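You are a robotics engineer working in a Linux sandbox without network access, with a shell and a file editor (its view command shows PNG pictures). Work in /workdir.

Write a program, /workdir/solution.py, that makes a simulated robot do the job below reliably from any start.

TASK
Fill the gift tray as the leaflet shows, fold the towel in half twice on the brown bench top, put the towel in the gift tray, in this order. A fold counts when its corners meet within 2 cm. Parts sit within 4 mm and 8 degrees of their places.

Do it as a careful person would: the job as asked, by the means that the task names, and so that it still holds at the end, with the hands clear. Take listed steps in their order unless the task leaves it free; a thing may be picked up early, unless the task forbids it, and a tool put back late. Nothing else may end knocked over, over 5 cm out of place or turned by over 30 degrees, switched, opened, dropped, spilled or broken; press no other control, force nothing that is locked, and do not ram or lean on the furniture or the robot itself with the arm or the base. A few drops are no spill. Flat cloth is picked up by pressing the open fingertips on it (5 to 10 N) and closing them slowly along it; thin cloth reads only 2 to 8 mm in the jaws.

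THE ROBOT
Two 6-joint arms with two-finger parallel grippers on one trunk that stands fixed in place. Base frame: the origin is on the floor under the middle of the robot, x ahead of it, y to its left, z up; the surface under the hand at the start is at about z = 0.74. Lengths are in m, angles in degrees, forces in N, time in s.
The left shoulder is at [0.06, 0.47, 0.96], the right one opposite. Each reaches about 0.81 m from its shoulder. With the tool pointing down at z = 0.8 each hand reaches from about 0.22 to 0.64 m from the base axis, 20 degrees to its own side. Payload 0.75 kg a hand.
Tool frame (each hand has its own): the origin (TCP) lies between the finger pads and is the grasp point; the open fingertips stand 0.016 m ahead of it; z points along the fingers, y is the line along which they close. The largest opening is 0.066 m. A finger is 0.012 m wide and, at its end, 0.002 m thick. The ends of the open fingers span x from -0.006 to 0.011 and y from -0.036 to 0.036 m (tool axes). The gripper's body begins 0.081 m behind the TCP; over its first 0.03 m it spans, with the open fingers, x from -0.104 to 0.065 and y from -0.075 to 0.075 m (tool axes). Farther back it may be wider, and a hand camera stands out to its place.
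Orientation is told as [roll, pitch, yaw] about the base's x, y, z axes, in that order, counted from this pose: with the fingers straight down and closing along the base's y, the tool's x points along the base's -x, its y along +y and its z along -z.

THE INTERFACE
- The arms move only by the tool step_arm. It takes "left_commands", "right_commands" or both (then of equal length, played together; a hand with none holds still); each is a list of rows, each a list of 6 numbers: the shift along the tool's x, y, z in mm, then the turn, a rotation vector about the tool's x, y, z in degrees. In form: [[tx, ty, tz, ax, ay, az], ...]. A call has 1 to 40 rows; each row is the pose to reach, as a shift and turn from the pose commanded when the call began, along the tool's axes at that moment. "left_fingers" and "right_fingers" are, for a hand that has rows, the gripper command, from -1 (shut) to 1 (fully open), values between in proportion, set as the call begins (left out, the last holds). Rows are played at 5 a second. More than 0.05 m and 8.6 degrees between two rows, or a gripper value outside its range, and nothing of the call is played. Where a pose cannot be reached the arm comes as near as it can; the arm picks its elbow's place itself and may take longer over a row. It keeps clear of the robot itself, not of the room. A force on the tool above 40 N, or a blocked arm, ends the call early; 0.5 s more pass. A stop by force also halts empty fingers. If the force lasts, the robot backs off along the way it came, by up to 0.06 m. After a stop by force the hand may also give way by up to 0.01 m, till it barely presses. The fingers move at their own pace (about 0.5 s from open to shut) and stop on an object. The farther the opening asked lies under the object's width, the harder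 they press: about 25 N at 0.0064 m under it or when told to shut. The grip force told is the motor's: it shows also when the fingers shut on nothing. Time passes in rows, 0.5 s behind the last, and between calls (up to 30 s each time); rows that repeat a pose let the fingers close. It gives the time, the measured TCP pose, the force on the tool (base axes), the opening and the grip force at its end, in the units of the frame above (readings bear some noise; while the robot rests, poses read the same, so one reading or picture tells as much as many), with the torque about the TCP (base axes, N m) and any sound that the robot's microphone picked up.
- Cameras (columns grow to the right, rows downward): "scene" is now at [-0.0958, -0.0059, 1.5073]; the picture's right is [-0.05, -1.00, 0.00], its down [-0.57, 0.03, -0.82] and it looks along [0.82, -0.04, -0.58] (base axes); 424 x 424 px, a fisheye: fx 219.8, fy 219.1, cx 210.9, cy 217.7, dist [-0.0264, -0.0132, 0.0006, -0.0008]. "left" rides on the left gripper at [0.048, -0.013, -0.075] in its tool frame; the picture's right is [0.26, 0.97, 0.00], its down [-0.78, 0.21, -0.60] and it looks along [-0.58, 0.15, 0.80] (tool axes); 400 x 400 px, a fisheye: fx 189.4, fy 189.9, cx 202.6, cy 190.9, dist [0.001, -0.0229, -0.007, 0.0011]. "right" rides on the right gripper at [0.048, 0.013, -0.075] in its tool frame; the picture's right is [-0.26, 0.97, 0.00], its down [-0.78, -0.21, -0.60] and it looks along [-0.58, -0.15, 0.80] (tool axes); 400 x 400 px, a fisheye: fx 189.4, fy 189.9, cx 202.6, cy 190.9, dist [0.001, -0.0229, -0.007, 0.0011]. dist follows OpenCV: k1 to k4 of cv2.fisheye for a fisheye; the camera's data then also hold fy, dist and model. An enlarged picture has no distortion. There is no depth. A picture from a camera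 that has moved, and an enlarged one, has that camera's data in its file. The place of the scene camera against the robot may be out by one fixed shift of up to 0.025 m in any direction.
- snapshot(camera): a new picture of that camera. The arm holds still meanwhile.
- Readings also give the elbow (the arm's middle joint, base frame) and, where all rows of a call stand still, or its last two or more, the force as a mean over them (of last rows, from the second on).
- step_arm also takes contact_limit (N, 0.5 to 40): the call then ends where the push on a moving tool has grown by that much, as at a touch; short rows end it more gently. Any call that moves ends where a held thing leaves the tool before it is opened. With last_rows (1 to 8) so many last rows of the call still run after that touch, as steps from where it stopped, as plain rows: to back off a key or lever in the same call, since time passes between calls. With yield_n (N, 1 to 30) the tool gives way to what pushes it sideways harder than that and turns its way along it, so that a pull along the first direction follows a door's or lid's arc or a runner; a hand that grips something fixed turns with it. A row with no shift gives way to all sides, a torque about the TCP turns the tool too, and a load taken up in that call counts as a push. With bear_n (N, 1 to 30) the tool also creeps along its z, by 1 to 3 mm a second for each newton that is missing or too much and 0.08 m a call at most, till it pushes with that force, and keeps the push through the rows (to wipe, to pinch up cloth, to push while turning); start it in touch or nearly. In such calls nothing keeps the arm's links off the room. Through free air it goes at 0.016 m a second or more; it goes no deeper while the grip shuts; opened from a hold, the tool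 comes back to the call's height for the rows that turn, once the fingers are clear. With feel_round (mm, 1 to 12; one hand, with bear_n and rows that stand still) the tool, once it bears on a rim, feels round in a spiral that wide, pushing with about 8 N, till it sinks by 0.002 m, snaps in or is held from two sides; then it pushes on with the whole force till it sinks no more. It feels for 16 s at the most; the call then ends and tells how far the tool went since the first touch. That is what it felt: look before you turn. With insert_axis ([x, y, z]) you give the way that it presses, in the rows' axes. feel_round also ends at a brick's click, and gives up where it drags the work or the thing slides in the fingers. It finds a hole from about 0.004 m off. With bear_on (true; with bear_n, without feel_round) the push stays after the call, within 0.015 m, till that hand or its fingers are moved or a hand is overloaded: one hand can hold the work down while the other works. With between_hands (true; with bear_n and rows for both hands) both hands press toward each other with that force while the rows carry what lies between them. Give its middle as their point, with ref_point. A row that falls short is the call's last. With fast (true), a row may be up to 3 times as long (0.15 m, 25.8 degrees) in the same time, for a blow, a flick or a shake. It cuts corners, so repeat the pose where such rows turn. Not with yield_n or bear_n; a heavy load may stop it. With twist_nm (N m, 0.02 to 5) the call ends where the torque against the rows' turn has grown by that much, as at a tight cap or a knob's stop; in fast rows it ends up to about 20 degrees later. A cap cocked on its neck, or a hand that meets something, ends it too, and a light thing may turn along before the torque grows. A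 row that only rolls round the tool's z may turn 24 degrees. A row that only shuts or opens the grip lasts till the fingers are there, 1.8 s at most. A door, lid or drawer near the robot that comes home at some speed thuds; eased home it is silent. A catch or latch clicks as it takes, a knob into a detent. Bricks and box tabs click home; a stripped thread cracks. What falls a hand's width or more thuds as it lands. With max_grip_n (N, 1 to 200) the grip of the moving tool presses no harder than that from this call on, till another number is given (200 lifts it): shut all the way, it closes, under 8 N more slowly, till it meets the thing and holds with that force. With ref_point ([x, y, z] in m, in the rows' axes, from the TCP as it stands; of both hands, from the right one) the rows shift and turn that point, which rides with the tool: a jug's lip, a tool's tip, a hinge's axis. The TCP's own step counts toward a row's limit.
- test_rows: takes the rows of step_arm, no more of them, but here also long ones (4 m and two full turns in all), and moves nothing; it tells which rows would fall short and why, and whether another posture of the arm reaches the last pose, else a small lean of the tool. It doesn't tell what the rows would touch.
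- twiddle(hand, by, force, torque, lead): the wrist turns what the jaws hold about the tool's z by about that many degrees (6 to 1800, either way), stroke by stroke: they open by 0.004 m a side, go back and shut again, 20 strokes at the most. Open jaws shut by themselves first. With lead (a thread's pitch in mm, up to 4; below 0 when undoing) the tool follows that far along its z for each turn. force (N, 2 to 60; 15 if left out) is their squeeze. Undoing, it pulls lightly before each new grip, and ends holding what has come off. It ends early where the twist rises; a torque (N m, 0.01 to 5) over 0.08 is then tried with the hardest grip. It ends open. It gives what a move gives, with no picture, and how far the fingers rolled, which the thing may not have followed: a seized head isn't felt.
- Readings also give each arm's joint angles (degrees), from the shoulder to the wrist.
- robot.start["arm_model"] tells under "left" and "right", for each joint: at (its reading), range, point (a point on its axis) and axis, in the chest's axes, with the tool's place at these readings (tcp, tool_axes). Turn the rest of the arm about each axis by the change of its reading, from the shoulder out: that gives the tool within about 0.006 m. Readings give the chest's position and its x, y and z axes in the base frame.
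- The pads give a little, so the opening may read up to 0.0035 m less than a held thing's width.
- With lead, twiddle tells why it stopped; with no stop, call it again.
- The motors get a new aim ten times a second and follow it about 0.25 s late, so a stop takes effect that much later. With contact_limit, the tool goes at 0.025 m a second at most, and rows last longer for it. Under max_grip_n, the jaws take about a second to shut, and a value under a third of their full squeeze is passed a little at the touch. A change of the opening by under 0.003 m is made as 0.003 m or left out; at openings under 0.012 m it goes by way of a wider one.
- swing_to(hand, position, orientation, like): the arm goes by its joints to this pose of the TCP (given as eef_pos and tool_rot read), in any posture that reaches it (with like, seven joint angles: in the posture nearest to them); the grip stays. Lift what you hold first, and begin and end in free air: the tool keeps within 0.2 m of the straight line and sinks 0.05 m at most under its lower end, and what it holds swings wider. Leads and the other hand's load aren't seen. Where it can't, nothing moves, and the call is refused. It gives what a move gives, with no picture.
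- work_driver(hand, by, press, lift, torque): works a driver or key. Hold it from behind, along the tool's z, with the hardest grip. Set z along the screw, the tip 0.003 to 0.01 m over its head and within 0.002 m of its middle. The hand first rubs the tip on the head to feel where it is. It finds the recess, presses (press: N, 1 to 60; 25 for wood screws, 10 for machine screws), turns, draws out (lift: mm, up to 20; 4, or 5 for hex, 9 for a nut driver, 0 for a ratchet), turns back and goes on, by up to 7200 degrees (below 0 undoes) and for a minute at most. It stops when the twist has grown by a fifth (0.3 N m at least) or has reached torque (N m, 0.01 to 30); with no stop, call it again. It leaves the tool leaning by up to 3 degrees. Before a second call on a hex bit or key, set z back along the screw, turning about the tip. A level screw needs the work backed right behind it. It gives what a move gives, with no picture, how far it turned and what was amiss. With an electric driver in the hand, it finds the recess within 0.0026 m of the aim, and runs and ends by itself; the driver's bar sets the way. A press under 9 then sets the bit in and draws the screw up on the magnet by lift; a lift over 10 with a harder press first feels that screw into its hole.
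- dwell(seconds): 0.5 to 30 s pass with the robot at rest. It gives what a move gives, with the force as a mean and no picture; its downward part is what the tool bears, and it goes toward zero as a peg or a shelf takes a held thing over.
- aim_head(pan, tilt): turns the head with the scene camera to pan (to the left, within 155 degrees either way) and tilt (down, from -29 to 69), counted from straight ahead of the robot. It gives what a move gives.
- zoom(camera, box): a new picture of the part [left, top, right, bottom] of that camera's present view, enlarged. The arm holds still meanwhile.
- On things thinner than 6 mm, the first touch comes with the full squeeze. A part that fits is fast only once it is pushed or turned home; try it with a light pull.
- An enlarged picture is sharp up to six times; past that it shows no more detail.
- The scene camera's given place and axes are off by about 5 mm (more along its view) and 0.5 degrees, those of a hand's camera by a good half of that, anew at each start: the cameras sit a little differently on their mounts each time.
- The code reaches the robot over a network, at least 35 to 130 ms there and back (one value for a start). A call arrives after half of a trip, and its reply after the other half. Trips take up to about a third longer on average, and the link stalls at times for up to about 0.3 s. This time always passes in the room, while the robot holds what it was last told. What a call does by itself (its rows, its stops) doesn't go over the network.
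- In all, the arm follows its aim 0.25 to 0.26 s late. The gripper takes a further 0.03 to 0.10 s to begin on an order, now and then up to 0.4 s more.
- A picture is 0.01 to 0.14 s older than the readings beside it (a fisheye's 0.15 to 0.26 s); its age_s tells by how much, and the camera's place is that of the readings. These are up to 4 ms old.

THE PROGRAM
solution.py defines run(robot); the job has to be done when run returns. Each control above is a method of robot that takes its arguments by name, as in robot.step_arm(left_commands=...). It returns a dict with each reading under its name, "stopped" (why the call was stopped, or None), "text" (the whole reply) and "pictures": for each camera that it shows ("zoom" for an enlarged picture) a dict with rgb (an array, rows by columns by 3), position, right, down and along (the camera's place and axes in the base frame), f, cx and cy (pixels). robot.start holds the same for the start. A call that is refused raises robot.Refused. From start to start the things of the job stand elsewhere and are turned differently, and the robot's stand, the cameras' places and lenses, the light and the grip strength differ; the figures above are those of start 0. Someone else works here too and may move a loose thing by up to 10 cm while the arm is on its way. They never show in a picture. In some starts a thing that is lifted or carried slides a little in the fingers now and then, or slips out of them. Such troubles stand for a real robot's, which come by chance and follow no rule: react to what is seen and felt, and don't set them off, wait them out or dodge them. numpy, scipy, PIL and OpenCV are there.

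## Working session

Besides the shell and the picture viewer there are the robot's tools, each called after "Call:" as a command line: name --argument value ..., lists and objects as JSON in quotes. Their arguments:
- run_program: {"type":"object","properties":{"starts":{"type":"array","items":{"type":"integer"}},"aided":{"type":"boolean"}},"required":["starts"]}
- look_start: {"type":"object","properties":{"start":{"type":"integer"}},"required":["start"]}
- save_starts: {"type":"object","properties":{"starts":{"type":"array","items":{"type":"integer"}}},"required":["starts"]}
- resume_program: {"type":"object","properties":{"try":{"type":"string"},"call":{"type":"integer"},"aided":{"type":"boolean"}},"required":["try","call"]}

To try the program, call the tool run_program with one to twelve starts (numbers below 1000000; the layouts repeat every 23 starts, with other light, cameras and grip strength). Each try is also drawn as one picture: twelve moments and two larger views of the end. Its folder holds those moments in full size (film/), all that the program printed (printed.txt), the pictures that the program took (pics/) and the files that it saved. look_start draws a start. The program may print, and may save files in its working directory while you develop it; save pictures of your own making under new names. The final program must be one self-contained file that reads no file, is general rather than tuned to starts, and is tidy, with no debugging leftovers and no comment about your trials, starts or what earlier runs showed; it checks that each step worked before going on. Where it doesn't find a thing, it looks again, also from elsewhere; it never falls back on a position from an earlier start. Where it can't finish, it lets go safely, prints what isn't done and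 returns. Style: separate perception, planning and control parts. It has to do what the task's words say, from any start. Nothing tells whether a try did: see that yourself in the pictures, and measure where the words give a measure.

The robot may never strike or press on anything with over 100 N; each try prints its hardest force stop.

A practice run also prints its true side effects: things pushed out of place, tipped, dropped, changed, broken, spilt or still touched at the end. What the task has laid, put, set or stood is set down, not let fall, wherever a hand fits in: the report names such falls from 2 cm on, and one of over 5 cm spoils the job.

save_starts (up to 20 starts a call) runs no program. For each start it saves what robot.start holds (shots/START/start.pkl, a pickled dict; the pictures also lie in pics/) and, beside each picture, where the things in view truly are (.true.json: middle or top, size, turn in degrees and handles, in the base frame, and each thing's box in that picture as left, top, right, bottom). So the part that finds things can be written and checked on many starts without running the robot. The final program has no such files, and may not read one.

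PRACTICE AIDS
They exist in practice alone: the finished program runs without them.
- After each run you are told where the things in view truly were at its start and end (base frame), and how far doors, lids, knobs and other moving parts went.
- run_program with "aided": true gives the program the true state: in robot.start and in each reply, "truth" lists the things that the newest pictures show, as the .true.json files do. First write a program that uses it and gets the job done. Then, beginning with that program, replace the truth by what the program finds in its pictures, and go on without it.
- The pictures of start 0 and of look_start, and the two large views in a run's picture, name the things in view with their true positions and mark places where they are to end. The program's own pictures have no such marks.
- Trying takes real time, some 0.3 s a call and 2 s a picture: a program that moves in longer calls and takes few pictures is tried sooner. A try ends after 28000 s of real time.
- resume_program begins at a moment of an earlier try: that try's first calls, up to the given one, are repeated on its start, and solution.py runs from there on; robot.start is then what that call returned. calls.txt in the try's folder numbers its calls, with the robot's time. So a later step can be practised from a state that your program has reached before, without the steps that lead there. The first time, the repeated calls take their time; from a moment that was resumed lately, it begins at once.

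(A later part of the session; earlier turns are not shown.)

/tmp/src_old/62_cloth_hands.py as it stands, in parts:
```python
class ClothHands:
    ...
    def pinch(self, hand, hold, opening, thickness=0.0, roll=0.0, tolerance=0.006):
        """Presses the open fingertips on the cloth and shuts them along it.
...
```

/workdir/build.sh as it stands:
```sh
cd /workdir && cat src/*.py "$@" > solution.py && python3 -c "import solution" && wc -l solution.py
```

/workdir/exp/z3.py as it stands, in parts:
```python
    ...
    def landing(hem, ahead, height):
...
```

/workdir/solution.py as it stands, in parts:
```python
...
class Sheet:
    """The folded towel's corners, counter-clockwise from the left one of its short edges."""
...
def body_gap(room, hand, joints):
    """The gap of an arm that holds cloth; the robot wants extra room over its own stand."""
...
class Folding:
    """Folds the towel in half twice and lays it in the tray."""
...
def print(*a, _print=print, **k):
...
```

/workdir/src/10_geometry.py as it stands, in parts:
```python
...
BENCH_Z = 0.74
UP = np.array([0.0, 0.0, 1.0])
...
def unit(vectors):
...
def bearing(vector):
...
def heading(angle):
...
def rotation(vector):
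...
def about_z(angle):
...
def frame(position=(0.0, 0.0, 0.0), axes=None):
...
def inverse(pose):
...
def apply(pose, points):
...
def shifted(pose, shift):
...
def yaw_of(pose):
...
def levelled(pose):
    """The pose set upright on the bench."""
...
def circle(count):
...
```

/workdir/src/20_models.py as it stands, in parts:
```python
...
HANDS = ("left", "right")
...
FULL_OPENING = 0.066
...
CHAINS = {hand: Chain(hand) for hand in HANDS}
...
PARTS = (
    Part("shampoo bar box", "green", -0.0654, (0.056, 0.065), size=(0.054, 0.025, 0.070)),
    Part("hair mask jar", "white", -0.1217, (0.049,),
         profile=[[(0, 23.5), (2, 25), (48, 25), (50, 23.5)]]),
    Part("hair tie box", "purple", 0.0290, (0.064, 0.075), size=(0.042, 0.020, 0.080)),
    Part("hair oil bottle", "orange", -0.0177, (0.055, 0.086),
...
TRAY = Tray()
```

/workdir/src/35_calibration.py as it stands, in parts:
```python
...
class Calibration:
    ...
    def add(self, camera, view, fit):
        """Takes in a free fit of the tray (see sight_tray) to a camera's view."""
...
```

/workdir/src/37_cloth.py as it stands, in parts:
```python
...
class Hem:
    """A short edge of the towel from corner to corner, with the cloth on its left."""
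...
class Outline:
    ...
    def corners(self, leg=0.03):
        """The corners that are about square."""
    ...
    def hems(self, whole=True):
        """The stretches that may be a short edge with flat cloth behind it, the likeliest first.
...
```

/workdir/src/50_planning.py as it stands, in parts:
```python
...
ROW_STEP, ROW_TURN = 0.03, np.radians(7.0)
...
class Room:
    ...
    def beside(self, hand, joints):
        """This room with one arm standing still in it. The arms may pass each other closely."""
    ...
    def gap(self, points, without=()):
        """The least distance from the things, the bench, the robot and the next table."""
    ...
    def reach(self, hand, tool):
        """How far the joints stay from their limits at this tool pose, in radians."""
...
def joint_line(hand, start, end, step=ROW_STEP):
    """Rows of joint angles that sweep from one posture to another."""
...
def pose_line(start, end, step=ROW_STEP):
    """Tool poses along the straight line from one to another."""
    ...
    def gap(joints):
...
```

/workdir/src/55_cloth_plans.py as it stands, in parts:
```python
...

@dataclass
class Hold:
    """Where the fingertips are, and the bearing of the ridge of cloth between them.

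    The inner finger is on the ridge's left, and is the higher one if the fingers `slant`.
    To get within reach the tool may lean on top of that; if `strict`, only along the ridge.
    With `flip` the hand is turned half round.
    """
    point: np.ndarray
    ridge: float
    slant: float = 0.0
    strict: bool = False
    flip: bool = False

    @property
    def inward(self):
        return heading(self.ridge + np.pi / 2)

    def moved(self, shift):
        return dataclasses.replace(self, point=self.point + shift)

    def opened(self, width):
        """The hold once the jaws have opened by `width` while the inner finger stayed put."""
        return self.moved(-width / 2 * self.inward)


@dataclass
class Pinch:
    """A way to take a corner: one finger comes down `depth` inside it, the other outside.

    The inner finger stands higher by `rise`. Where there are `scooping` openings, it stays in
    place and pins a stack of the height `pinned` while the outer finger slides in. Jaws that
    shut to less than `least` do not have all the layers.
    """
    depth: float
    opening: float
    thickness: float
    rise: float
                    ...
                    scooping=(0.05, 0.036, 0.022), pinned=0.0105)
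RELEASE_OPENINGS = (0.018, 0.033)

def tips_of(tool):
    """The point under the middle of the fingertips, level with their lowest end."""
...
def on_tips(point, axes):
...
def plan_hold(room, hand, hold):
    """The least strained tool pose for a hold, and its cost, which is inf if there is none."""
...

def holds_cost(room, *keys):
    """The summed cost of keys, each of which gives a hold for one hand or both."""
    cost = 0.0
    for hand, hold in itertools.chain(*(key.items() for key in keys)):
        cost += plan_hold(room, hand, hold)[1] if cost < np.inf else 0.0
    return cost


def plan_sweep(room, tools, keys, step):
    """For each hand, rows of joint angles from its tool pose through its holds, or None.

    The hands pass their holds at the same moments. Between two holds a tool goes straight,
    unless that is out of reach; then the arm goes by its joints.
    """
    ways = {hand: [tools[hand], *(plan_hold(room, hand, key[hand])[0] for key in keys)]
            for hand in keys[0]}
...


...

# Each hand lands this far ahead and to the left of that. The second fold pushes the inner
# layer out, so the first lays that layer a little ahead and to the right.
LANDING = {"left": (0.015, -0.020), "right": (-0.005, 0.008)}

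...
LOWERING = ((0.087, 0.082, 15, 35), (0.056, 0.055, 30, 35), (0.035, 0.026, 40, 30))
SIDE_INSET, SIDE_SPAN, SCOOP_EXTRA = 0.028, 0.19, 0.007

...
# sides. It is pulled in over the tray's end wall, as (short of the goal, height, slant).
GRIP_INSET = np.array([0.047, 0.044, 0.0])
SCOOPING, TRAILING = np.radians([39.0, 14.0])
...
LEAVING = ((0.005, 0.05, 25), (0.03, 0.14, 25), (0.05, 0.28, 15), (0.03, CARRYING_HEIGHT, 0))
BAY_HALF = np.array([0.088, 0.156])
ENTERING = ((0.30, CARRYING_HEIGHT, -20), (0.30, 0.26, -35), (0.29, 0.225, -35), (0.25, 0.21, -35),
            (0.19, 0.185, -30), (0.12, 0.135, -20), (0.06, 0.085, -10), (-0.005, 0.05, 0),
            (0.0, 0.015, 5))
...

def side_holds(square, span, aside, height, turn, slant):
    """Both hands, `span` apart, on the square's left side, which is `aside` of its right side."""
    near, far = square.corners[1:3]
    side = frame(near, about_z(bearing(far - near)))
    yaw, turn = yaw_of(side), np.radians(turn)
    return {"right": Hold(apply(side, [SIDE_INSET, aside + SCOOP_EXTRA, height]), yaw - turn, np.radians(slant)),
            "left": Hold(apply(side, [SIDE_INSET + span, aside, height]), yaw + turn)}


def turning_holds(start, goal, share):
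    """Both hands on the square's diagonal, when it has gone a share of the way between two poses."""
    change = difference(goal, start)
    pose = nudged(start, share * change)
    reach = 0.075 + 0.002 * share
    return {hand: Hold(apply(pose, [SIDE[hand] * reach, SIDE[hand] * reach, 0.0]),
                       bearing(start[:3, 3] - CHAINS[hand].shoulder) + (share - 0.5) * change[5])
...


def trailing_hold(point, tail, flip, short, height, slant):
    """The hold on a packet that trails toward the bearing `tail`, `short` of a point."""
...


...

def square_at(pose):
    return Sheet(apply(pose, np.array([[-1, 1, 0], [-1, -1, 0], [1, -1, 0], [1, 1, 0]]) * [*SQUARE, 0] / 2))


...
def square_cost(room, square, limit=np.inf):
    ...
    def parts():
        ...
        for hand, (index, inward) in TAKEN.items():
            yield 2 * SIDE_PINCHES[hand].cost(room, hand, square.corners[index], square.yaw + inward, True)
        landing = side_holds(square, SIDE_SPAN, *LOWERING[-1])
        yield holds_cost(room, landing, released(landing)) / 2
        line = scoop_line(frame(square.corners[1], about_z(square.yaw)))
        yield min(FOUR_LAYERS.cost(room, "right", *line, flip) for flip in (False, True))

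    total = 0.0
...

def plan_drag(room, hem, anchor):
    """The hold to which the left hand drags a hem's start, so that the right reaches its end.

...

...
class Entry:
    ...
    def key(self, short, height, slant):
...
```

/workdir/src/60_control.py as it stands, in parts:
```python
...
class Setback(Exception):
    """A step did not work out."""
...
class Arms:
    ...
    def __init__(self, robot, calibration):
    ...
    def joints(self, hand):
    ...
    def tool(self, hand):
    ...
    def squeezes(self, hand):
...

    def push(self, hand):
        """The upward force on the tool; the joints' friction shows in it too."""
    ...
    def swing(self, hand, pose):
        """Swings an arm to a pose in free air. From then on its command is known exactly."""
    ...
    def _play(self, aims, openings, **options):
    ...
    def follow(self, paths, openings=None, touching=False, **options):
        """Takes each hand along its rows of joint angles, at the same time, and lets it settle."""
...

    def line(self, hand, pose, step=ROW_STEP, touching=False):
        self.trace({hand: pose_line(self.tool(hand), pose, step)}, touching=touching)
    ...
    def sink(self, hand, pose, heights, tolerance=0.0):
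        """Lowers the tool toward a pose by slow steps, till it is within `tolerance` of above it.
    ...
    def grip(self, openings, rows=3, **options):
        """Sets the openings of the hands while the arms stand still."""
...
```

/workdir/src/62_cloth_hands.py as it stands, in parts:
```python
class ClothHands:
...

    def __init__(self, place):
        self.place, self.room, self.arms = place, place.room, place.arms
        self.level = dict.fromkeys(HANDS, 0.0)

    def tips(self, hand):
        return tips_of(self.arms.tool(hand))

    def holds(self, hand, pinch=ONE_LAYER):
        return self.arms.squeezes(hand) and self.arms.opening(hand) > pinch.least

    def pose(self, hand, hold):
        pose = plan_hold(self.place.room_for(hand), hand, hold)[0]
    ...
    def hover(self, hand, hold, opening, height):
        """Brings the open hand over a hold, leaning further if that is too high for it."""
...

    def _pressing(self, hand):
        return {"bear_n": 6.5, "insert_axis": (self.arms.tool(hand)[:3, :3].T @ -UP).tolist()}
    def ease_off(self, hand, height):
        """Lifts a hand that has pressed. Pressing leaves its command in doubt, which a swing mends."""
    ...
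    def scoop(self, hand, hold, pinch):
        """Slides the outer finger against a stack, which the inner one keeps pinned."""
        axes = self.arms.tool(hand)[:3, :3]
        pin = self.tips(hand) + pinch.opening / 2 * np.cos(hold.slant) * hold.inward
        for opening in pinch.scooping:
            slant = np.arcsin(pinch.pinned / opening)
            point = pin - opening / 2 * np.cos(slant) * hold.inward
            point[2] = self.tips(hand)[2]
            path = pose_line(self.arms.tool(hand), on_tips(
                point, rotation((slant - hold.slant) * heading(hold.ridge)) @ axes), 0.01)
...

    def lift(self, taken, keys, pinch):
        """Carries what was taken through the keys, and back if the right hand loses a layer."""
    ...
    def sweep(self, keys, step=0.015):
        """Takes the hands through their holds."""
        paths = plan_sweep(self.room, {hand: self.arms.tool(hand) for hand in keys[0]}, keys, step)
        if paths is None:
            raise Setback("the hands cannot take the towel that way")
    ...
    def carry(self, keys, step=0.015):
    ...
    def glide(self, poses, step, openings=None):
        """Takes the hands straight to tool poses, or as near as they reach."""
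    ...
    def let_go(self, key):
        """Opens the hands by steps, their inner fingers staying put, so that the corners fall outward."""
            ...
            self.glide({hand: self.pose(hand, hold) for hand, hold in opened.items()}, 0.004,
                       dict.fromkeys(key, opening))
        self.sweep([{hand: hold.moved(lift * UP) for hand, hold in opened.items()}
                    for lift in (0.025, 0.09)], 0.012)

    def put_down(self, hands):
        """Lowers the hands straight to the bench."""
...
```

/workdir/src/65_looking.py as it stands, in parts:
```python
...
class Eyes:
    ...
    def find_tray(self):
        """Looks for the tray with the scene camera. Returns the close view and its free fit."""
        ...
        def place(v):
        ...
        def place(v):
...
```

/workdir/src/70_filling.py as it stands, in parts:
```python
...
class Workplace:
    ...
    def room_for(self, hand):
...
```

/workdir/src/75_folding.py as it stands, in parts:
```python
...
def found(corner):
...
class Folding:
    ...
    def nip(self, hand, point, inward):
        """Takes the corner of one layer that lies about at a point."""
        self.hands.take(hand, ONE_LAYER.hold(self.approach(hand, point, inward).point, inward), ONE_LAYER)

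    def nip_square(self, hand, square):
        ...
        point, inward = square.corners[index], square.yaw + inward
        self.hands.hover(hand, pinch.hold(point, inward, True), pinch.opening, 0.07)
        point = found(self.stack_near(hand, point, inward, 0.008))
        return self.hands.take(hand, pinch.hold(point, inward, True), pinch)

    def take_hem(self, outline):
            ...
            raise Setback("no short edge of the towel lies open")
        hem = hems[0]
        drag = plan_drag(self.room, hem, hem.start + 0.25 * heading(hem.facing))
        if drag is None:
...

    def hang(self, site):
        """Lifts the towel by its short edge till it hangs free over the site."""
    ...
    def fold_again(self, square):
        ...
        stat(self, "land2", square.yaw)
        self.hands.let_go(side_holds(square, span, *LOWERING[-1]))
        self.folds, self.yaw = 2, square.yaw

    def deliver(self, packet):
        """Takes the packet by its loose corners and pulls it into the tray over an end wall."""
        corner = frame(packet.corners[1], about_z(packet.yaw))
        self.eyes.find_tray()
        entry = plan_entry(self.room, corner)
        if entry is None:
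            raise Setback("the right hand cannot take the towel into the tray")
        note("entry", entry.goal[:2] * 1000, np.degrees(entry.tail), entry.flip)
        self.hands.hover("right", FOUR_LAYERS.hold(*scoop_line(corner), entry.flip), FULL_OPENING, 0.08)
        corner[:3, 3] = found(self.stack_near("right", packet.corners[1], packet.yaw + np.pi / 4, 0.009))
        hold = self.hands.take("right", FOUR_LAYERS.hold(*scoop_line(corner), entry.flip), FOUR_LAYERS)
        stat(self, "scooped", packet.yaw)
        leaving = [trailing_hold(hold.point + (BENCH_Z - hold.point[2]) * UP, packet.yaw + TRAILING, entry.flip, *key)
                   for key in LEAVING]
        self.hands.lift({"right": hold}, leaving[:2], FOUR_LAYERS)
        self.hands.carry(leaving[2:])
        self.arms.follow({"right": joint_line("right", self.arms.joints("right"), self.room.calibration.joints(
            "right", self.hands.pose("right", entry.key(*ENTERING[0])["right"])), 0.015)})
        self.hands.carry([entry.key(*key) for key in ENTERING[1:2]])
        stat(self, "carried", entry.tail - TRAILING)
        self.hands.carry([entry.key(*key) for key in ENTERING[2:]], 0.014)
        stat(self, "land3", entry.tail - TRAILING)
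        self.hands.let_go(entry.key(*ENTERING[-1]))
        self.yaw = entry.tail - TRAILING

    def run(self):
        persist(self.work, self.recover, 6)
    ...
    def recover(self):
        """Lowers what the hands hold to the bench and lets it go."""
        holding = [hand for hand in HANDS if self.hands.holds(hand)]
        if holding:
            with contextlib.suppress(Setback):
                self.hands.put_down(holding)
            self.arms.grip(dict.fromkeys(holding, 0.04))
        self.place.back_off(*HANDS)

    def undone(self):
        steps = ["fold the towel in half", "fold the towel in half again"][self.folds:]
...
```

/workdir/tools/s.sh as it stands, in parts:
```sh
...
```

```bash
cd /workdir && cat tools/ed.py; cat > /tmp/e.py <<'E'
exec(open('/workdir/tools/ed.py').read())
P='55_cloth_plans.py'
span(P,'@dataclass\nclass Pinch:','RELEASE_OPENINGS =','''@dataclass
class Pinch:
    """A way to take a corner with one finger inside it and one outside.

    Each stage gives how far inside the corner the outer finger is, the opening, and how much
    higher the inner finger stands. The hand comes down at the first stage and slides through the
    others, so that the outer finger rolls a stack up against the inner one, which pins it.
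    Jaws that shut to less than `least` do not have all the layers.
    """
    stages: tuple
    thickness: float = 0.0
    least: float = 0.0012
    flip: bool = False

    @property
    def opening(self):
        return self.stages[0][1]

    def hold(self, corner, inward, stage=0):
        depth, opening, rise = self.stages[stage]
        slant = np.arcsin(rise / opening)
        return Hold(corner + (depth + opening / 2 * np.cos(slant)) * heading(inward) + rise / 2 * UP,
                    inward - np.pi / 2, slant, True, self.flip)

    def cost(self, room, hand, corner, inward):
        """The mean cost of the first and the last stage."""
        return holds_cost(room, *({hand: self.hold(corner, inward, stage)} for stage in (0, -1))) / 2


ONE_LAYER = Pinch(((-0.012, 0.046, 0.0032),))
CREASE = Pinch(((-0.014, 0.054, 0.0038),), thickness=0.006, flip=True)
TWO_LAYERS = Pinch(((-0.006, 0.066, 0.007), (0.010, 0.050, 0.005), (0.026, 0.034, 0.005),
                    (0.042, 0.018, 0.005)), thickness=0.006, least=0.0041, flip=True)
FOUR_LAYERS = Pinch(((-0.018, 0.066, 0.027), (0.0, 0.066, 0.027), (0.0, 0.066, 0.0135),
                     (0.016, 0.050, 0.0105), (0.030, 0.036, 0.0105), (0.045, 0.022, 0.0105)),
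                    thickness=0.004, least=0.0077)
''')
span(P,'def holds_cost(room, *keys):','def plan_sweep','''def holds_cost(room, *keys):
    """The summed cost of keys, each with a hold for one hand or both; inf if a wrist must unwind."""
    total, rolls = 0.0, {}
    for hand, hold in itertools.chain(*(key.items() for key in keys)):
        pose, cost = plan_hold(room, hand, hold)
        if pose is None:
            return np.inf
        roll = room.calibration.joints(hand, pose)[5]
        if abs(roll - rolls.get(hand, roll)) > np.pi:
            return np.inf
        total, rolls[hand] = total + cost, roll
    return total


''')
sub(P,'''# Each hand lands this far ahead and to the left of that. The second fold pushes the inner
# layer out, so the first lays that layer a little ahead and to the right.
LANDING = {"left": (0.015, -0.020), "right": (-0.005, 0.008)}''','''# Each hand lands this far ahead and to the left of that. The second fold pushes the inner
# layer out at both its ends alike if the first lays that layer a little to the right.
LANDING = {"left": (0.010, -0.022), "right": (-0.003, 0.002)}''')
sub(P,'SIDE_INSET, SIDE_SPAN, SCOOP_EXTRA = 0.028, 0.19, 0.007','''SIDE_INSET, SIDE_SPAN = 0.028, 0.19

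# The stroke that smooths the top layer toward its corner, as (ahead of the corner, height).
STROKE = ((0.098, 0.07), (0.098, 0.04), (0.088, 0.018), (0.0, 0.018), (-0.012, 0.04), (-0.012, 0.09))''')
sub(P,'[SIDE_INSET, aside + SCOOP_EXTRA, height]','[SIDE_INSET, aside - 0.002, height]')
span(P,'def side_holds(','def turning_holds','''def side_holds(square, span, aside, height, turn, slant):
    """Both hands, `span` apart, on the square's left side, which is `aside` of its right side."""
    side = square.right_side
    yaw, turn = yaw_of(side), np.radians(turn)
    return {"right": Hold(apply(side, [SIDE_INSET, aside - 0.002, height]), yaw - turn, np.radians(slant)),
            "left": Hold(apply(side, [SIDE_INSET + span, aside, height]), yaw + turn)}


def stroke_holds(square):
    side = square.right_side
    return [{"right": Hold(apply(side, [ahead, 0.028, height]), yaw_of(side) - np.radians(65))}
            for ahead, height in STROKE]


''')
sub(P,'GRIP_INSET = np.array([0.047, 0.044, 0.0])','LOWEST_CORNER, GRIP_INSET = np.array([[0.002, 0.008, 0.0], [0.052, 0.049, 0.0]])')
span(P,'def trailing_hold(','def square_at','''def trailing_hold(point, tail, short, height, slant):
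    """The hold on a packet that trails toward the bearing `tail`, `short` of a point."""
    return {"right": Hold(point + short * heading(tail) + height * UP,
                          tail - TRAILING + SCOOPING - np.pi / 2, np.radians(slant))}


def scoop_line(corner, yaw):
    """Where and toward which bearing the fingers take a packet's near right corner."""
    return corner + about_z(yaw) @ LOWEST_CORNER, yaw + SCOOPING


''')
sub(P,'square.yaw + inward, True)','square.yaw + inward)')
sub(P,'''        line = scoop_line(frame(square.corners[1], about_z(square.yaw)))
        yield min(FOUR_LAYERS.cost(room, "right", *line, flip) for flip in (False, True))
''','''        yield FOUR_LAYERS.cost(room, "right", *scoop_line(square.corners[1], square.yaw))
''')
span(P,'def plan_drag(',None,'''def plan_drag(room, hem):
    """The hold to which the left hand drags a hem's start, and where its end will lie; or None.

    The flat end of the towel swings round, so that its long edge points away from the rest.
    """
    anchor, best, least = hem.start + 0.25 * heading(hem.facing), None, np.inf
    for x, y, turn in itertools.product((0.235, 0.265, 0.295), np.arange(-0.08, 0.11, 0.03), (0.0, 0.5)):
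        point = np.array([x, y, BENCH_Z])
        way = bearing(point - anchor) + np.pi / 2
        drag = Hold(point + 0.02 * UP, way - np.pi / 4 - turn)
        pose, cost = plan_hold(room, "left", drag)
        cost += 0.3 * np.linalg.norm(point - hem.start) + 0.1 * turn
        if cost < least:
            crowded = room.beside("left", room.calibration.joints("left", pose))
            cost += holds_cost(crowded, *({"right": ONE_LAYER.hold(
                point + 0.23 * heading(way + error) + height * UP, way + error + 0.75 * np.pi)}
                for error, height in ((-0.1, 0.0), (0.1, 0.0), (0.0, 0.1))))
        if cost < least:
            best, least = (drag, Hem(point, point + 0.23 * heading(way))), cost
    return best


@dataclass
class Entry:
    """A way into the tray: the grip ends at `goal`, and the packet trails toward `tail`."""
    goal: np.ndarray
    tail: float

    @property
    def keys(self):
        return [trailing_hold(self.goal, self.tail, *key) for key in ENTERING]


def bay_excess(room, points):
    """How far the farthest of the points lies outside the tray's empty bay."""
    return float((np.abs(apply(inverse(room.poses[TRAY]), points) - TRAY.BAY)[:, :2] - BAY_HALF).max())


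def plan_entry(room):
    """The best way to take the packet into the tray, or None."""
    best, least = None, np.inf
    for end in (-1, 1):
        bay = levelled(room.poses[TRAY] @ frame(TRAY.BAY, about_z(end * np.pi / 2)))
        entry = Entry(apply(bay, GRIP_INSET - [0.122, 0.073, 0.0]), yaw_of(bay) + TRAILING)
        hanging = entry.goal + ENTERING[0][0] * heading(entry.tail) + np.vstack(
            [0.05 * circle(8) + height * UP for height in (0.07, 0.15, 0.22)])
        cost = 100 * max(0.0, 0.02 - room.gap(hanging, [TRAY, *PARTS])) + holds_cost(room, *entry.keys)
        if cost < least:
            best, least = entry, cost
    return best
''')
sub('37_cloth.py','''    @property
    def sides(self):''','''    @property
    def right_side(self):
        """The frame at the near right corner whose x points to the far right one."""
        return frame(self.corners[1], about_z(bearing(self.corners[2] - self.corners[1])))

    @property
    def sides(self):''')
sub('60_control.py','''    def line(self, hand, pose, step=ROW_STEP, touching=False):''','''    def press(self, hand, opening, force, pose=None, **options):
        """Bears down on what lies under the tool and sets its opening; it may slide to a pose.

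        The command then lies beyond the tool by an unknown way, so the rows are plain steps.
        """
        rows = [] if pose is None else [self.calibration.joints(hand, each)
                                        for each in pose_line(self.tool(hand), pose, 0.005)]
        rows = rows or [self.command[hand]]
        self._play({hand: rows + rows[-1:] * max(4, 7 - len(rows))}, {hand: opening}, bear_n=force,
                   insert_axis=(self.tool(hand)[:3, :3].T @ -UP).tolist(), **options)

    def line(self, hand, pose, step=ROW_STEP, touching=False):''')

C='62_cloth_hands.py'
span(C,'    def __init__(self, place):','    def pose(self, hand, hold):','''    def __init__(self, place):
        self.place, self.room, self.arms = place, place.room, place.arms
        self.level, self.shut = dict.fromkeys(HANDS, 0.0), set()

    def tips(self, hand):
        return tips_of(self.arms.tool(hand))

    def holds(self, hand, pinch=ONE_LAYER):
        return hand in self.shut and self.arms.opening(hand) > pinch.least

''')
span(C,'    def _pressing(self, hand):','    def lift(self','''    def ease_off(self, hand, height, opening):
        """Lifts a hand that has pressed. Pressing leaves its command in doubt, which a swing mends."""
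        self.glide({hand: shifted(self.arms.tool(hand), height * UP)}, 0.008, {hand: opening})
        self.arms.swing(hand, self.arms.tool(hand))

    def press(self, hand, hold, pinch):
        """Presses the open fingertips on the cloth and the bench, and notes at what level that is."""
        pose = self.pose(hand, hold)
        aim = shifted(pose, 0.002 * unit((CHAINS[hand].shoulder - hold.point) * [1.0, 1.0, 0.0]))
        self.arms.sink(hand, aim, (0.04 + pinch.thickness,))
        for attempt in range(3):
            self.arms.sink(hand, aim, (0.022 + pinch.thickness, 0.007 + pinch.thickness / 2))
            self.arms.press(hand, pinch.opening, 6.5)
            drift = (self.arms.tool(hand) - pose)[:3, 3] @ hold.inward
            note("  pressed", hand, 1000 * drift, 1000 * (self.tips(hand) - hold.point), "tilt", np.degrees(np.arccos(-pose[2, 2])), "reach", np.degrees(self.room.reach(hand, pose)))
            if abs(drift) < 0.006 or attempt == 2:
                break
            self.ease_off(hand, 0.03, pinch.opening)
            aim = shifted(aim, -0.8 * drift * hold.inward)
        self.level[hand] = float(np.clip((self.arms.tool(hand) - pose)[2, 3], -0.005, 0.001))

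    def scoop(self, hand, holds, pinch):
        """Slides the pressing fingers from the first of a pinch's stages through the others."""
        first, drift = self.arms.tool(hand)[:3, :3], self.tips(hand) - holds[0].point
        for (before, hold), (_, opening, _) in zip(itertools.pairwise(holds), pinch.stages[1:]):
            drift[2] = (self.tips(hand) - before.point)[2]
            axes = rotation((hold.slant - holds[0].slant) * heading(hold.ridge)) @ first
            with contextlib.suppress(Slip):
                self.arms.press(hand, opening, 4.5, on_tips(hold.point + drift, axes))
            note("  slid", hand, (1000 * (self.tips(hand) - hold.point) @ about_z(hold.ridge)).round(), self.arms.readings[f"{hand}_force"])

    def take(self, hand, pinch, corner, inward):
        """Pinches up a corner and returns the hold on it; unless all its layers came, it lets go."""
        holds = [pinch.hold(corner, inward, stage) for stage in range(len(pinch.stages))]
        self.press(hand, holds[0], pinch)
        self.scoop(hand, holds, pinch)
        self.shut.add(hand)
        self.arms.press(hand, 0.0, 6.5, max_grip_n=40)
        note("  pinched", hand, self.arms.opening(hand))
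        self.ease_off(hand, 0.014, 0.0)
        taken = dataclasses.replace(holds[0], point=self.tips(hand), slant=0.0)
        if not self.holds(hand, pinch):
            self.let_go({hand: taken})
            raise Setback(f"the {hand} hand did not get hold of the towel")
        return taken

''')
sub(C,'''        paths = plan_sweep(self.room, {hand: self.arms.tool(hand) for hand in keys[0]}, keys, step)
''','''        room = self.place.room_for(*keys[0]) if len(keys[0]) == 1 else self.room
        paths = plan_sweep(room, {hand: self.arms.tool(hand) for hand in keys[0]}, keys, step)
''')
sub(C,'''                       dict.fromkeys(key, opening))
''','''                       dict.fromkeys(key, opening))
            self.shut -= set(key)
''')
sub(C,'''    def put_down(self, hands):''','''    def stroke(self, keys):
        """Draws the nearly shut fingers of one hand through their holds."""
        self.arms.grip(dict.fromkeys(keys[0], 0.012))
        self.sweep(keys[:3], 0.008)
        self.sweep(keys[3:], 0.007)

    def put_down(self, hands):''')

F='75_folding.py'
sub(F,'''        self.hands.take(hand, ONE_LAYER.hold(self.approach(hand, point, inward).point, inward), ONE_LAYER)''','''        self.hands.take(hand, ONE_LAYER, self.approach(hand, point, inward).point, inward)''')
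sub(F,'''        self.hands.hover(hand, pinch.hold(point, inward, True), pinch.opening, 0.07)
        point = found(self.stack_near(hand, point, inward, 0.008))
        return self.hands.take(hand, pinch.hold(point, inward, True), pinch)''','''        self.hands.hover(hand, pinch.hold(point, inward), pinch.opening, 0.07)
        return self.hands.take(hand, pinch, found(self.stack_near(hand, point, inward, 0.008)), inward)''')
span(F,'        hem = hems[0]\n','    def hang(self','''        plan = plan_drag(self.room, hems[0])
        if plan is None:
            raise Setback("the hands cannot take the towel's short edge between them")
        drag, dragged = plan
        self.nip("left", hems[0].start, hems[0].facing - np.pi / 4)
        self.hands.carry([{"left": drag}], 0.012)
        for attempt in itertools.count():
            try:
                corner = self.approach("right", dragged.end, dragged.facing + np.pi / 4, 0.13, 0.1)
                return self.nip("right", corner.point, corner.inward)
            except Setback:
                if attempt or self.hands.holds("right"):
                    raise
                self.place.back_off("right")

''')
sub(F,'''        self.hands.let_go(side_holds(square, span, *LOWERING[-1]))
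''','''        landing = side_holds(square, span, *LOWERING[-1])
        self.hands.let_go({"right": landing["right"]})
        self.folds, self.yaw = 2, square.yaw
        stat(self, "free", square.yaw)
        self.hands.stroke(stroke_holds(square))
        self.hands.let_go({"left": landing["left"]})
''')
sub(F,'''        self.hands.let_go({"left": landing["left"]})
        self.folds, self.yaw = 2, square.yaw
''','''        self.hands.let_go({"left": landing["left"]})
''')
span(F,'        corner = frame(packet.corners[1], about_z(packet.yaw))','    def run(self):','''        self.eyes.find_tray()
        entry = plan_entry(self.room)
        if entry is None:
            raise Setback("the right hand cannot take the towel into the tray")
        note("entry", entry.goal[:2] * 1000, np.degrees(entry.tail))
        self.hands.hover("right", FOUR_LAYERS.hold(*scoop_line(packet.corners[1], packet.yaw)), FULL_OPENING, 0.08)
        corner = found(self.stack_near("right", packet.corners[1], packet.yaw + np.pi / 4, 0.009))
        hold = self.hands.take("right", FOUR_LAYERS, *scoop_line(corner, packet.yaw))
        stat(self, "scooped", packet.yaw)
        leaving = [trailing_hold(np.r_[hold.point[:2], BENCH_Z], packet.yaw + TRAILING, *key) for key in LEAVING]
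        self.hands.lift({"right": hold}, leaving[:2], FOUR_LAYERS)
        stat(self, "lifted", packet.yaw)
        self.hands.carry(leaving[2:])
        self.arms.follow({"right": joint_line("right", self.arms.joints("right"), self.room.calibration.joints(
            "right", self.hands.pose("right", entry.keys[0]["right"])), 0.015)})
        self.hands.carry(entry.keys[1:2])
        stat(self, "carried", entry.tail - TRAILING)
        self.hands.carry(entry.keys[2:], 0.014)
        stat(self, "land3", entry.tail - TRAILING)
        self.hands.let_go(entry.keys[-1])
        self.yaw = entry.tail - TRAILING

''')
span(F,'        holding = [hand for hand in HANDS if self.hands.holds(hand)]','        self.place.back_off(*HANDS)','''        holding = [hand for hand in HANDS if self.hands.holds(hand)]
        if holding:
            with contextlib.suppress(Setback):
                self.hands.put_down(holding)
        if self.hands.shut:
            self.arms.grip(dict.fromkeys(self.hands.shut, 0.04))
            self.hands.shut.clear()
''')
E
python3 /tmp/e.py && sh build.sh && grep -n "squeezes\|SCOOP_EXTRA\|\.flip\|\.key(" src/[0-9][0-7]*.py | cut -c1-150; python3 -c "import pyflakes" ; ls tools
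```

```text
def sub(path, old, new, count=1):
    path='/workdir/src/'+path
    s=open(path).read()
    assert s.count(old)>=1, (path, old)
    open(path,'w').write(s.replace(old,new,count))
def span(path, a, b, new):
    path='/workdir/src/'+path
    s=open(path).read(); i=s.index(a); j=s.index(b,i) if b else len(s)
    open(path,'w').write(s[:i]+new+s[j:])
3105 solution.py
src/55_cloth_plans.py:58:                    inward - np.pi / 2, slant, True, self.flip)
src/55_cloth_plans.py:97:    ridge = hold.ridge + np.pi * hold.flip - radial
src/60_control.py:47:    def squeezes(self, hand):
armerr.py
armfit.py
b.sh
bundle.py
crop.py
dev.py
ed.py
gaps.py
inhand.py
jerr.py
lag.py
lagfit.py
lay.py
layouts.pkl
logs.py
mkres.py
moments.txt
mont.py
multi.py
n.sh
ol.py
plans.py
q.py
rd.py
refit.py
res.sh
s.sh
seq.py
servo.py
sheet.py
t.py
tips.py
v.shTraceback (most recent call last):
  File "<string>", line 1, in <module>
    import pyflakes
ModuleNotFoundError: No module named 'pyflakes'
```

```bash
cd /workdir && python3 - <<'E'
exec(open('/workdir/tools/ed.py').read())
span('60_control.py','    def squeezes(self, hand):','    def push(self','')
E
cat > tools/lint.py <<'E'
import ast,sys,builtins,symtable,re
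src=open('/workdir/solution.py').read(); top=symtable.symtable(src,'s','exec')
defined={s.get_name() for s in top.get_symbols() if s.is_assigned() or s.is_imported() or s.is_namespace()}|set(dir(builtins))
used=set()
def walk(t):
    for s in t.get_symbols():
        if s.is_referenced() and (s.is_global() or t is top):
            used.add(s.get_name())
            if s.get_name() not in defined: print('undefined',s.get_name(),t.get_name())
        elif t.get_type()=='function' and s.is_assigned() and not s.is_referenced() and not s.is_parameter() and not s.get_name().startswith('_') and not any(s.get_name() in [x.get_name() for x in c.get_symbols()] for c in t.get_children()): print('unused local',s.get_name(),t.get_name())
    for c in t.get_children(): walk(c)
walk(top)
print('unused globals',sorted(defined-used-set(dir(builtins))))
tree=ast.parse(src); attrs={n.attr for n in ast.walk(tree) if isinstance(n,ast.Attribute)}
print('unused methods',[f'{c.name}.{f.name}' for c in tree.body if isinstance(c,ast.ClassDef) for f in c.body if isinstance(f,ast.FunctionDef) and f.name not in attrs and not f.name.startswith('__')])
E
cat > exp/w3.py <<'E'

def experiment(place):
    f = Folding(place)
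    r, l = f.hands.tips("right"), f.hands.tips("left")
    yaw = bearing(l - r) - np.radians(1.5)
    key = {"right": Hold(r, yaw - np.radians(40), np.radians(30)), "left": Hold(l, yaw + np.radians(40))}
    near = r * [1, 1, 0] + BENCH_Z * UP - about_z(yaw) @ [0.028, 0.042, 0]
    square = Sheet(np.array([near, near, near + 0.25 * heading(yaw), near]))
    f.hands.let_go({"right": key["right"]})
    stat(f, "free", yaw)
    note("clear", [round(1000 * body_gap(place.room_for("right"), "right", place.calibration.joints("right", f.hands.pose("right", k["right"])))) for k in stroke_holds(square)])
    f.hands.stroke(stroke_holds(square))
    f.hands.let_go({"left": key["left"]})
    f.folds, f.yaw = 2, yaw
    f.run()
E
sh build.sh; python3 tools/lint.py; sh build.sh exp/w3.py
```

```text
3102 solution.py
unused local knob arm_pieces
unused local depth patches
unused local radial distance
unused local b contrast
unused local to_camera search_pose
unused local pose misses
unused local x spot_bench_edge
unused local core column_scores
unused local spread fit_standing
unused local steps __init__
unused local count corners
unused local raised plan_travel
unused local level plan_travel
unused local tips plan_travel
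unused local tool grasp_cost
unused local pose plan_transfer
unused local post plan_relay
unused local hand plan_delivery
unused local grip plan_delivery
unused local seat plan_delivery
unused local seats plan_next
unused local change plan_sweep
unused local side stroke_holds
unused local pose turning_holds
unused local reach turning_holds
unused local counts _in_short_steps
unused local origin _play
unused local length follow
unused local shut let_go
unused local lift let_go
unused local limit past_parts
unused local corners around
unused local seen find_parts
unused local model held_pose
unused local place held_pose
unused local axes parking
unused local change hang
unused local c check_folds
unused local named resumed
undefined experiment run
unused globals ['Chain', 'check_folds', 'zlib']
unused methods []
3117 solution.py
```

Call:
resume_program --try "084_start38" --call 310 --aided true

```text
start 38: the program ran to its end; ended at 705 s after 53 calls; force stops 0; side effects: none; picture: runs/090_start38/film.png
truly, at the start (base frame, m): gift tray middle [0.436, -0.301, 0.76], turned -88.0 degrees; hair mask jar middle [0.316, -0.009, 0.765], turned -15.0 degrees; shampoo bar box middle [0.448, 0.063, 0.775], turned 68.0 degrees; hair oil bottle middle [0.275, 0.09, 0.785], turned 10.0 degrees; hair tie box middle [0.338, -0.131, 0.78], turned 54.0 degrees; hair mist bottle middle [0.47, -0.078, 0.789], turned -114.0 degrees; conditioner bottle middle [0.549, -0.01, 0.799], turned 73.0 degrees; towel middle [0.413, 0.318, 0.758], its own corners [[0.296, 0.407, 0.743], [0.415, 0.34, 0.743], [0.577, 0.243, 0.743], [0.338, 0.172, 0.743]], 35% lying open; brown bench top top [0.555, 0.07, 0.74], turned -90.0 degrees; gift tray top [0.437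, -0.334, 0.744], turned -88.0 degrees; gift set leaflet middle [0.757, -0.28, 0.873], turned -82.0 degrees
truly, at the end (base frame, m): gift tray middle [0.434, -0.302, 0.76], turned -88.0 degrees; hair mask jar middle [0.308, -0.219, 0.769], turned -13.0 degrees; shampoo bar box middle [0.365, -0.217, 0.779], turned 92.0 degrees; hair oil bottle middle [0.414, -0.215, 0.789], turned -64.0 degrees; hair tie box middle [0.46, -0.214, 0.784], turned 92.0 degrees; hair mist bottle middle [0.506, -0.211, 0.793], turned -141.0 degrees; conditioner bottle middle [0.558, -0.209, 0.803], turned 30.0 degrees; towel middle [0.437, -0.334, 0.756], its own corners [[0.553, -0.293, 0.772], [0.555, -0.274, 0.747], [0.559, -0.274, 0.752], [0.549, -0.275, 0.765]], 27% lying open; brown bench top top [0.555, 0.07, 0.74], turned -90.0 degrees; gift tray top [0.436, -0.335, 0.744], turned -88.0 degrees; sun fluid box middle [0.485, -0.77, 0.789], turned -75.0 degrees; wide lock lid middle [0.4, -0.845, 0.757], turned -99.0 degrees; tall security case middle [0.505, -0.86, 0.783], turned -78.0 degrees
```

Call:
resume_program --try "084_start33" --call 332 --aided true

```text
start 33: the program ran to its end; ended at 742 s after 51 calls; force stops 0; side effects: none; picture: runs/091_start33/film.png
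truly, at the start (base frame, m): gift tray middle [0.478, -0.345, 0.76], turned -5.0 degrees; hair mask jar middle [0.304, -0.05, 0.765], turned -170.0 degrees; shampoo bar box middle [0.471, 0.058, 0.775], turned 73.0 degrees; hair oil bottle middle [0.421, -0.09, 0.785], turned -14.0 degrees; hair tie box middle [0.526, -0.119, 0.78], turned -69.0 degrees; hair mist bottle middle [0.498, -0.021, 0.789], turned -75.0 degrees; conditioner bottle middle [0.603, -0.099, 0.799], turned 2.0 degrees; towel middle [0.376, 0.276, 0.758], its own corners [[0.275, 0.381, 0.743], [0.384, 0.295, 0.743], [0.523, 0.169, 0.743], [0.274, 0.146, 0.743]], 37% lying open; brown bench top top [0.605, 0.02, 0.74], turned -90.0 degrees; gift tray top [0.51, -0.348, 0.744], turned -5.0 degrees
truly, at the end (base frame, m): gift tray middle [0.477, -0.344, 0.76], turned -5.0 degrees; hair mask jar middle [0.379, -0.457, 0.769], turned 170.0 degrees; shampoo bar box middle [0.384, -0.402, 0.779], turned 175.0 degrees; hair oil bottle middle [0.388, -0.354, 0.789], turned 15.0 degrees; hair tie box middle [0.392, -0.307, 0.784], turned -6.0 degrees; hair mist bottle middle [0.396, -0.262, 0.793], turned -50.0 degrees; conditioner bottle middle [0.399, -0.209, 0.803], turned 43.0 degrees; towel middle [0.509, -0.355, 0.755], its own corners [[0.525, -0.477, 0.771], [0.541, -0.474, 0.747], [0.547, -0.48, 0.75], [0.551, -0.478, 0.759]], 27% lying open; brown bench top top [0.605, 0.02, 0.74], turned -90.0 degrees; gift tray top [0.51, -0.347, 0.744], turned -5.0 degrees; sun fluid box middle [0.535, -0.82, 0.789], turned -75.0 degrees; wide lock lid middle [0.45, -0.895, 0.757], turned -99.0 degrees
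```

```bash
cd /workdir; for r in $(ls runs | tail -2); do sh tools/s.sh $r "STAT|etback|line|clear|pressed|slid|pinched"; done
```

```text
090_start38
8 free 70 c2 [524,-62,3] c1 [20,20,32] c3 [-2,0,8] c4 [10,4,27] tips [[227,48,24],[15,31,112]] [0.0034,0.0326] gaps [19,2,29,13,30,11]
8 clear [40,40,33,36,40,40]
18 packet 72 c2 [522,-62,3] c1 [-2,16,27] c3 [-3,0,8] c4 [11,2,26] tips [] [0.0333,0.0119] gaps [20,3,16,14,16,11]
27 pressed right -1.5821 [-1.2 -2.1 0.2] tilt 28.1882 reach 13.5372
28 slid right [ 1. -13. 1.] [-13.6,-14.4,8.5]
29 slid right [ 2. -5. 0.] [-15.2,-17.3,11.1]
30 slid right [-1. 1. 0.] [-12.0,-16.1,10.1]
31 slid right [-2. 4. 0.] [6.6,3.6,11.2]
32 slid right [-2. 1. 1.] [3.3,-0.3,10.2]
33 pinched right 0.0099
36 scooped 72 c2 [492,-10,13] c1 [-13,1,49] c3 [-6,-1,24] c4 [-6,-9,42] tips [[2,5,13]] [0.0333,0.0095] gaps [12,6,13,9,7,11]
38 lifted 72 c2 [495,20,139] c1 [-16,-1,173] c3 [-7,-2,149] c4 [-10,-12,167] tips [[1,4,139]] [0.0333,0.0095] gaps [12,7,16,10,10,15]
43 carried -178 c2 [215,-388,267] c1 [12,20,298] c3 [3,6,280] c4 [18,6,293] tips [] [0.0333,0.0088] gaps [15,7,23,15,16,19]
46 land3 -178 c2 [508,-308,21] c1 [5,14,57] c3 [0,4,37] c4 [12,2,51] tips [[0,5,18]] [0.0333,0.0092] gaps [14,4,15,12,11,12]
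53 end -178 c2 [555,-274,7] c1 [3,19,32] c3 [-4,0,12] c4 [6,1,25] tips [] [0.0333,0.0326] gaps [18,4,19,10,20,6]
091_start33
8 free 63 c2 [508,-94,3] c1 [11,16,33] c3 [1,-5,7] c4 [0,-13,15] tips [[218,41,24],[18,25,114]] [0.004,0.0328] gaps [30,5,19,8,23,13]
8 clear [40,40,40,26,32,40]
18 packet 66 c2 [505,-101,3] c1 [-5,10,28] c3 [1,-5,7] c4 [3,-13,16] tips [] [0.0328,0.0118] gaps [24,5,11,8,16,13]
26 pressed right 0.4548 [0.7 0.8 2.2] tilt 24.8386 reach 14.3626
27 slid right [ 6. -10. 2.] [-13.2,-11.9,9.1]
28 slid right [ 5. -3. 2.] [-6.6,-10.1,9.4]
29 slid right [1. 6. 2.] [-10.7,-12.9,8.8]
30 slid right [-1. 7. 2.] [9.3,4.9,8.8]
31 slid right [-1. 5. 2.] [5.8,2.0,10.6]
32 pinched right 0.0092
35 scooped 66 c2 [483,-58,10] c1 [-4,-1,58] c3 [11,3,19] c4 [12,-8,28] tips [[22,-2,15]] [0.0328,0.0088] gaps [18,11,4,10,15,14]
37 lifted 66 c2 [487,-28,132] c1 [-8,0,179] c3 [10,2,141] c4 [11,-7,150] tips [[22,-3,138]] [0.0328,0.0086] gaps [20,10,8,9,18,13]
41 carried 85 c2 [469,-139,265] c1 [28,25,296] c3 [14,1,268] c4 [24,-2,277] tips [] [0.0328,0.0082] gaps [28,14,38,11,28,24]
44 land3 85 c2 [523,-441,16] c1 [10,7,67] c3 [11,-1,27] c4 [17,-11,37] tips [[20,-7,18]] [0.0328,0.0082] gaps [19,11,13,11,8,20]
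51 end 85 c2 [541,-474,7] c1 [-4,16,31] c3 [-5,-6,10] c4 [-3,-10,19] tips [] [0.0328,0.0326] gaps [26,8,16,4,22,11]
```

```bash
cd /workdir && cat > /tmp/e.py <<'E'
exec(open('/workdir/tools/ed.py').read())
P='55_cloth_plans.py'
sub(P,'''    higher the inner finger stands. The hand comes down at the first stage and slides through the
    others, so that the outer finger rolls a stack up against the inner one, which pins it.
    Jaws that shut to less than `least` do not have all the layers.''','''    higher the inner finger stands. The hand comes down at the first stage, after a `run_up` under
    layers that overhang. In the others the outer finger rolls a stack up against the inner one,
    which pins it. Jaws that shut to less than `least` do not have all the layers.''')
sub(P,'''    flip: bool = False

    @property
    def opening(self):''','''    run_up: float = 0.0
    flip: bool = False

    @property
    def opening(self):''')
span(P,'FOUR_LAYERS = Pinch','RELEASE_OPENINGS =','''FOUR_LAYERS = Pinch(((0.0, 0.066, 0.027), (0.0, 0.066, 0.0135), (0.016, 0.050, 0.0105),
                     (0.030, 0.036, 0.0105), (0.045, 0.022, 0.0105)), least=0.0077, run_up=0.018)
''')
sub(P,'"left": (0.010, -0.022)','"left": (0.008, -0.022)')
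C='62_cloth_hands.py'
span(C,'        self.arms.sink(hand, aim, (0.04 + pinch.thickness,))','            self.arms.press(hand, pinch.opening, 6.5)','''        outside = -pinch.run_up * hold.inward
        self.arms.sink(hand, shifted(aim, outside), (0.04 + pinch.thickness,))
        for attempt in range(3):
            self.arms.sink(hand, shifted(aim, outside), (0.022 + pinch.thickness, 0.007 + pinch.thickness / 2))
            if pinch.run_up:
                self.arms.sink(hand, aim, (0.002,))
''')
span(C,'        first, drift = self.arms.tool','            note("  slid"','''        axes = self.arms.tool(hand)[:3, :3]
        poses = [on_tips(hold.point, rotation((hold.slant - holds[0].slant) * heading(hold.ridge)) @ axes)
                 for hold in holds]
        for (before, pose), (_, opening, _), hold in zip(itertools.pairwise(poses), pinch.stages[1:], holds[1:]):
            with contextlib.suppress(Slip):
                self.arms.press(hand, opening, 4.5, self.arms.tool(hand) @ inverse(before) @ pose)
''')
E
python3 /tmp/e.py && sed -i "s/^        elif t.get_type()=='function'.*$//" tools/lint.py && sh build.sh && python3 tools/lint.py; cat tools/t.py
```

```text
3105 solution.py
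undefined experiment run
unused globals ['Chain', 'check_folds', 'zlib']
unused methods []
# t.py NNN -> table of the corners at each stage
import sys,glob,re
for r in sorted(glob.glob(f'/workdir/runs/{sys.argv[1]}_*'),key=lambda r:int(r.split('start')[1])):
    out={}
    for l in open(r+'/notes.txt'):
        m=re.match(r'\[(\d+) \d+s\] STAT (\w+) (-?\d+) c2 (\[.*?\]) c1 (\[.*?\]) c3 (\[.*?\]) c4 (\[.*?\]) tips .* (\[[0-9., ]*\]) gaps (\[.*\])',l)
        if m:
            c=[eval(m.group(k)) for k in (5,6,7)]; g=eval(m.group(9)); t=m.group(2)
            if t=='square':
                s=f"14({c[2][0]-c[0][0]},{c[2][1]-c[0][1]}) c3({c[1][0]},{c[1][1]}) w{c[0][1]}"
                if 'sq' not in out: out['sq']=s
                out['sq2']=s
            elif t in('packet','end','odd'): out[t]=' '.join(f"({a},{b})" for a,b,_ in c)+f" max{max(g)}"
            elif t in('scooped','carried'): out[t[:2]]=round(eval(m.group(8))[1]*1e4)
    print(r.split('start')[1].rjust(3),' | '.join(f"{k} {v}" for k,v in out.items()))
```

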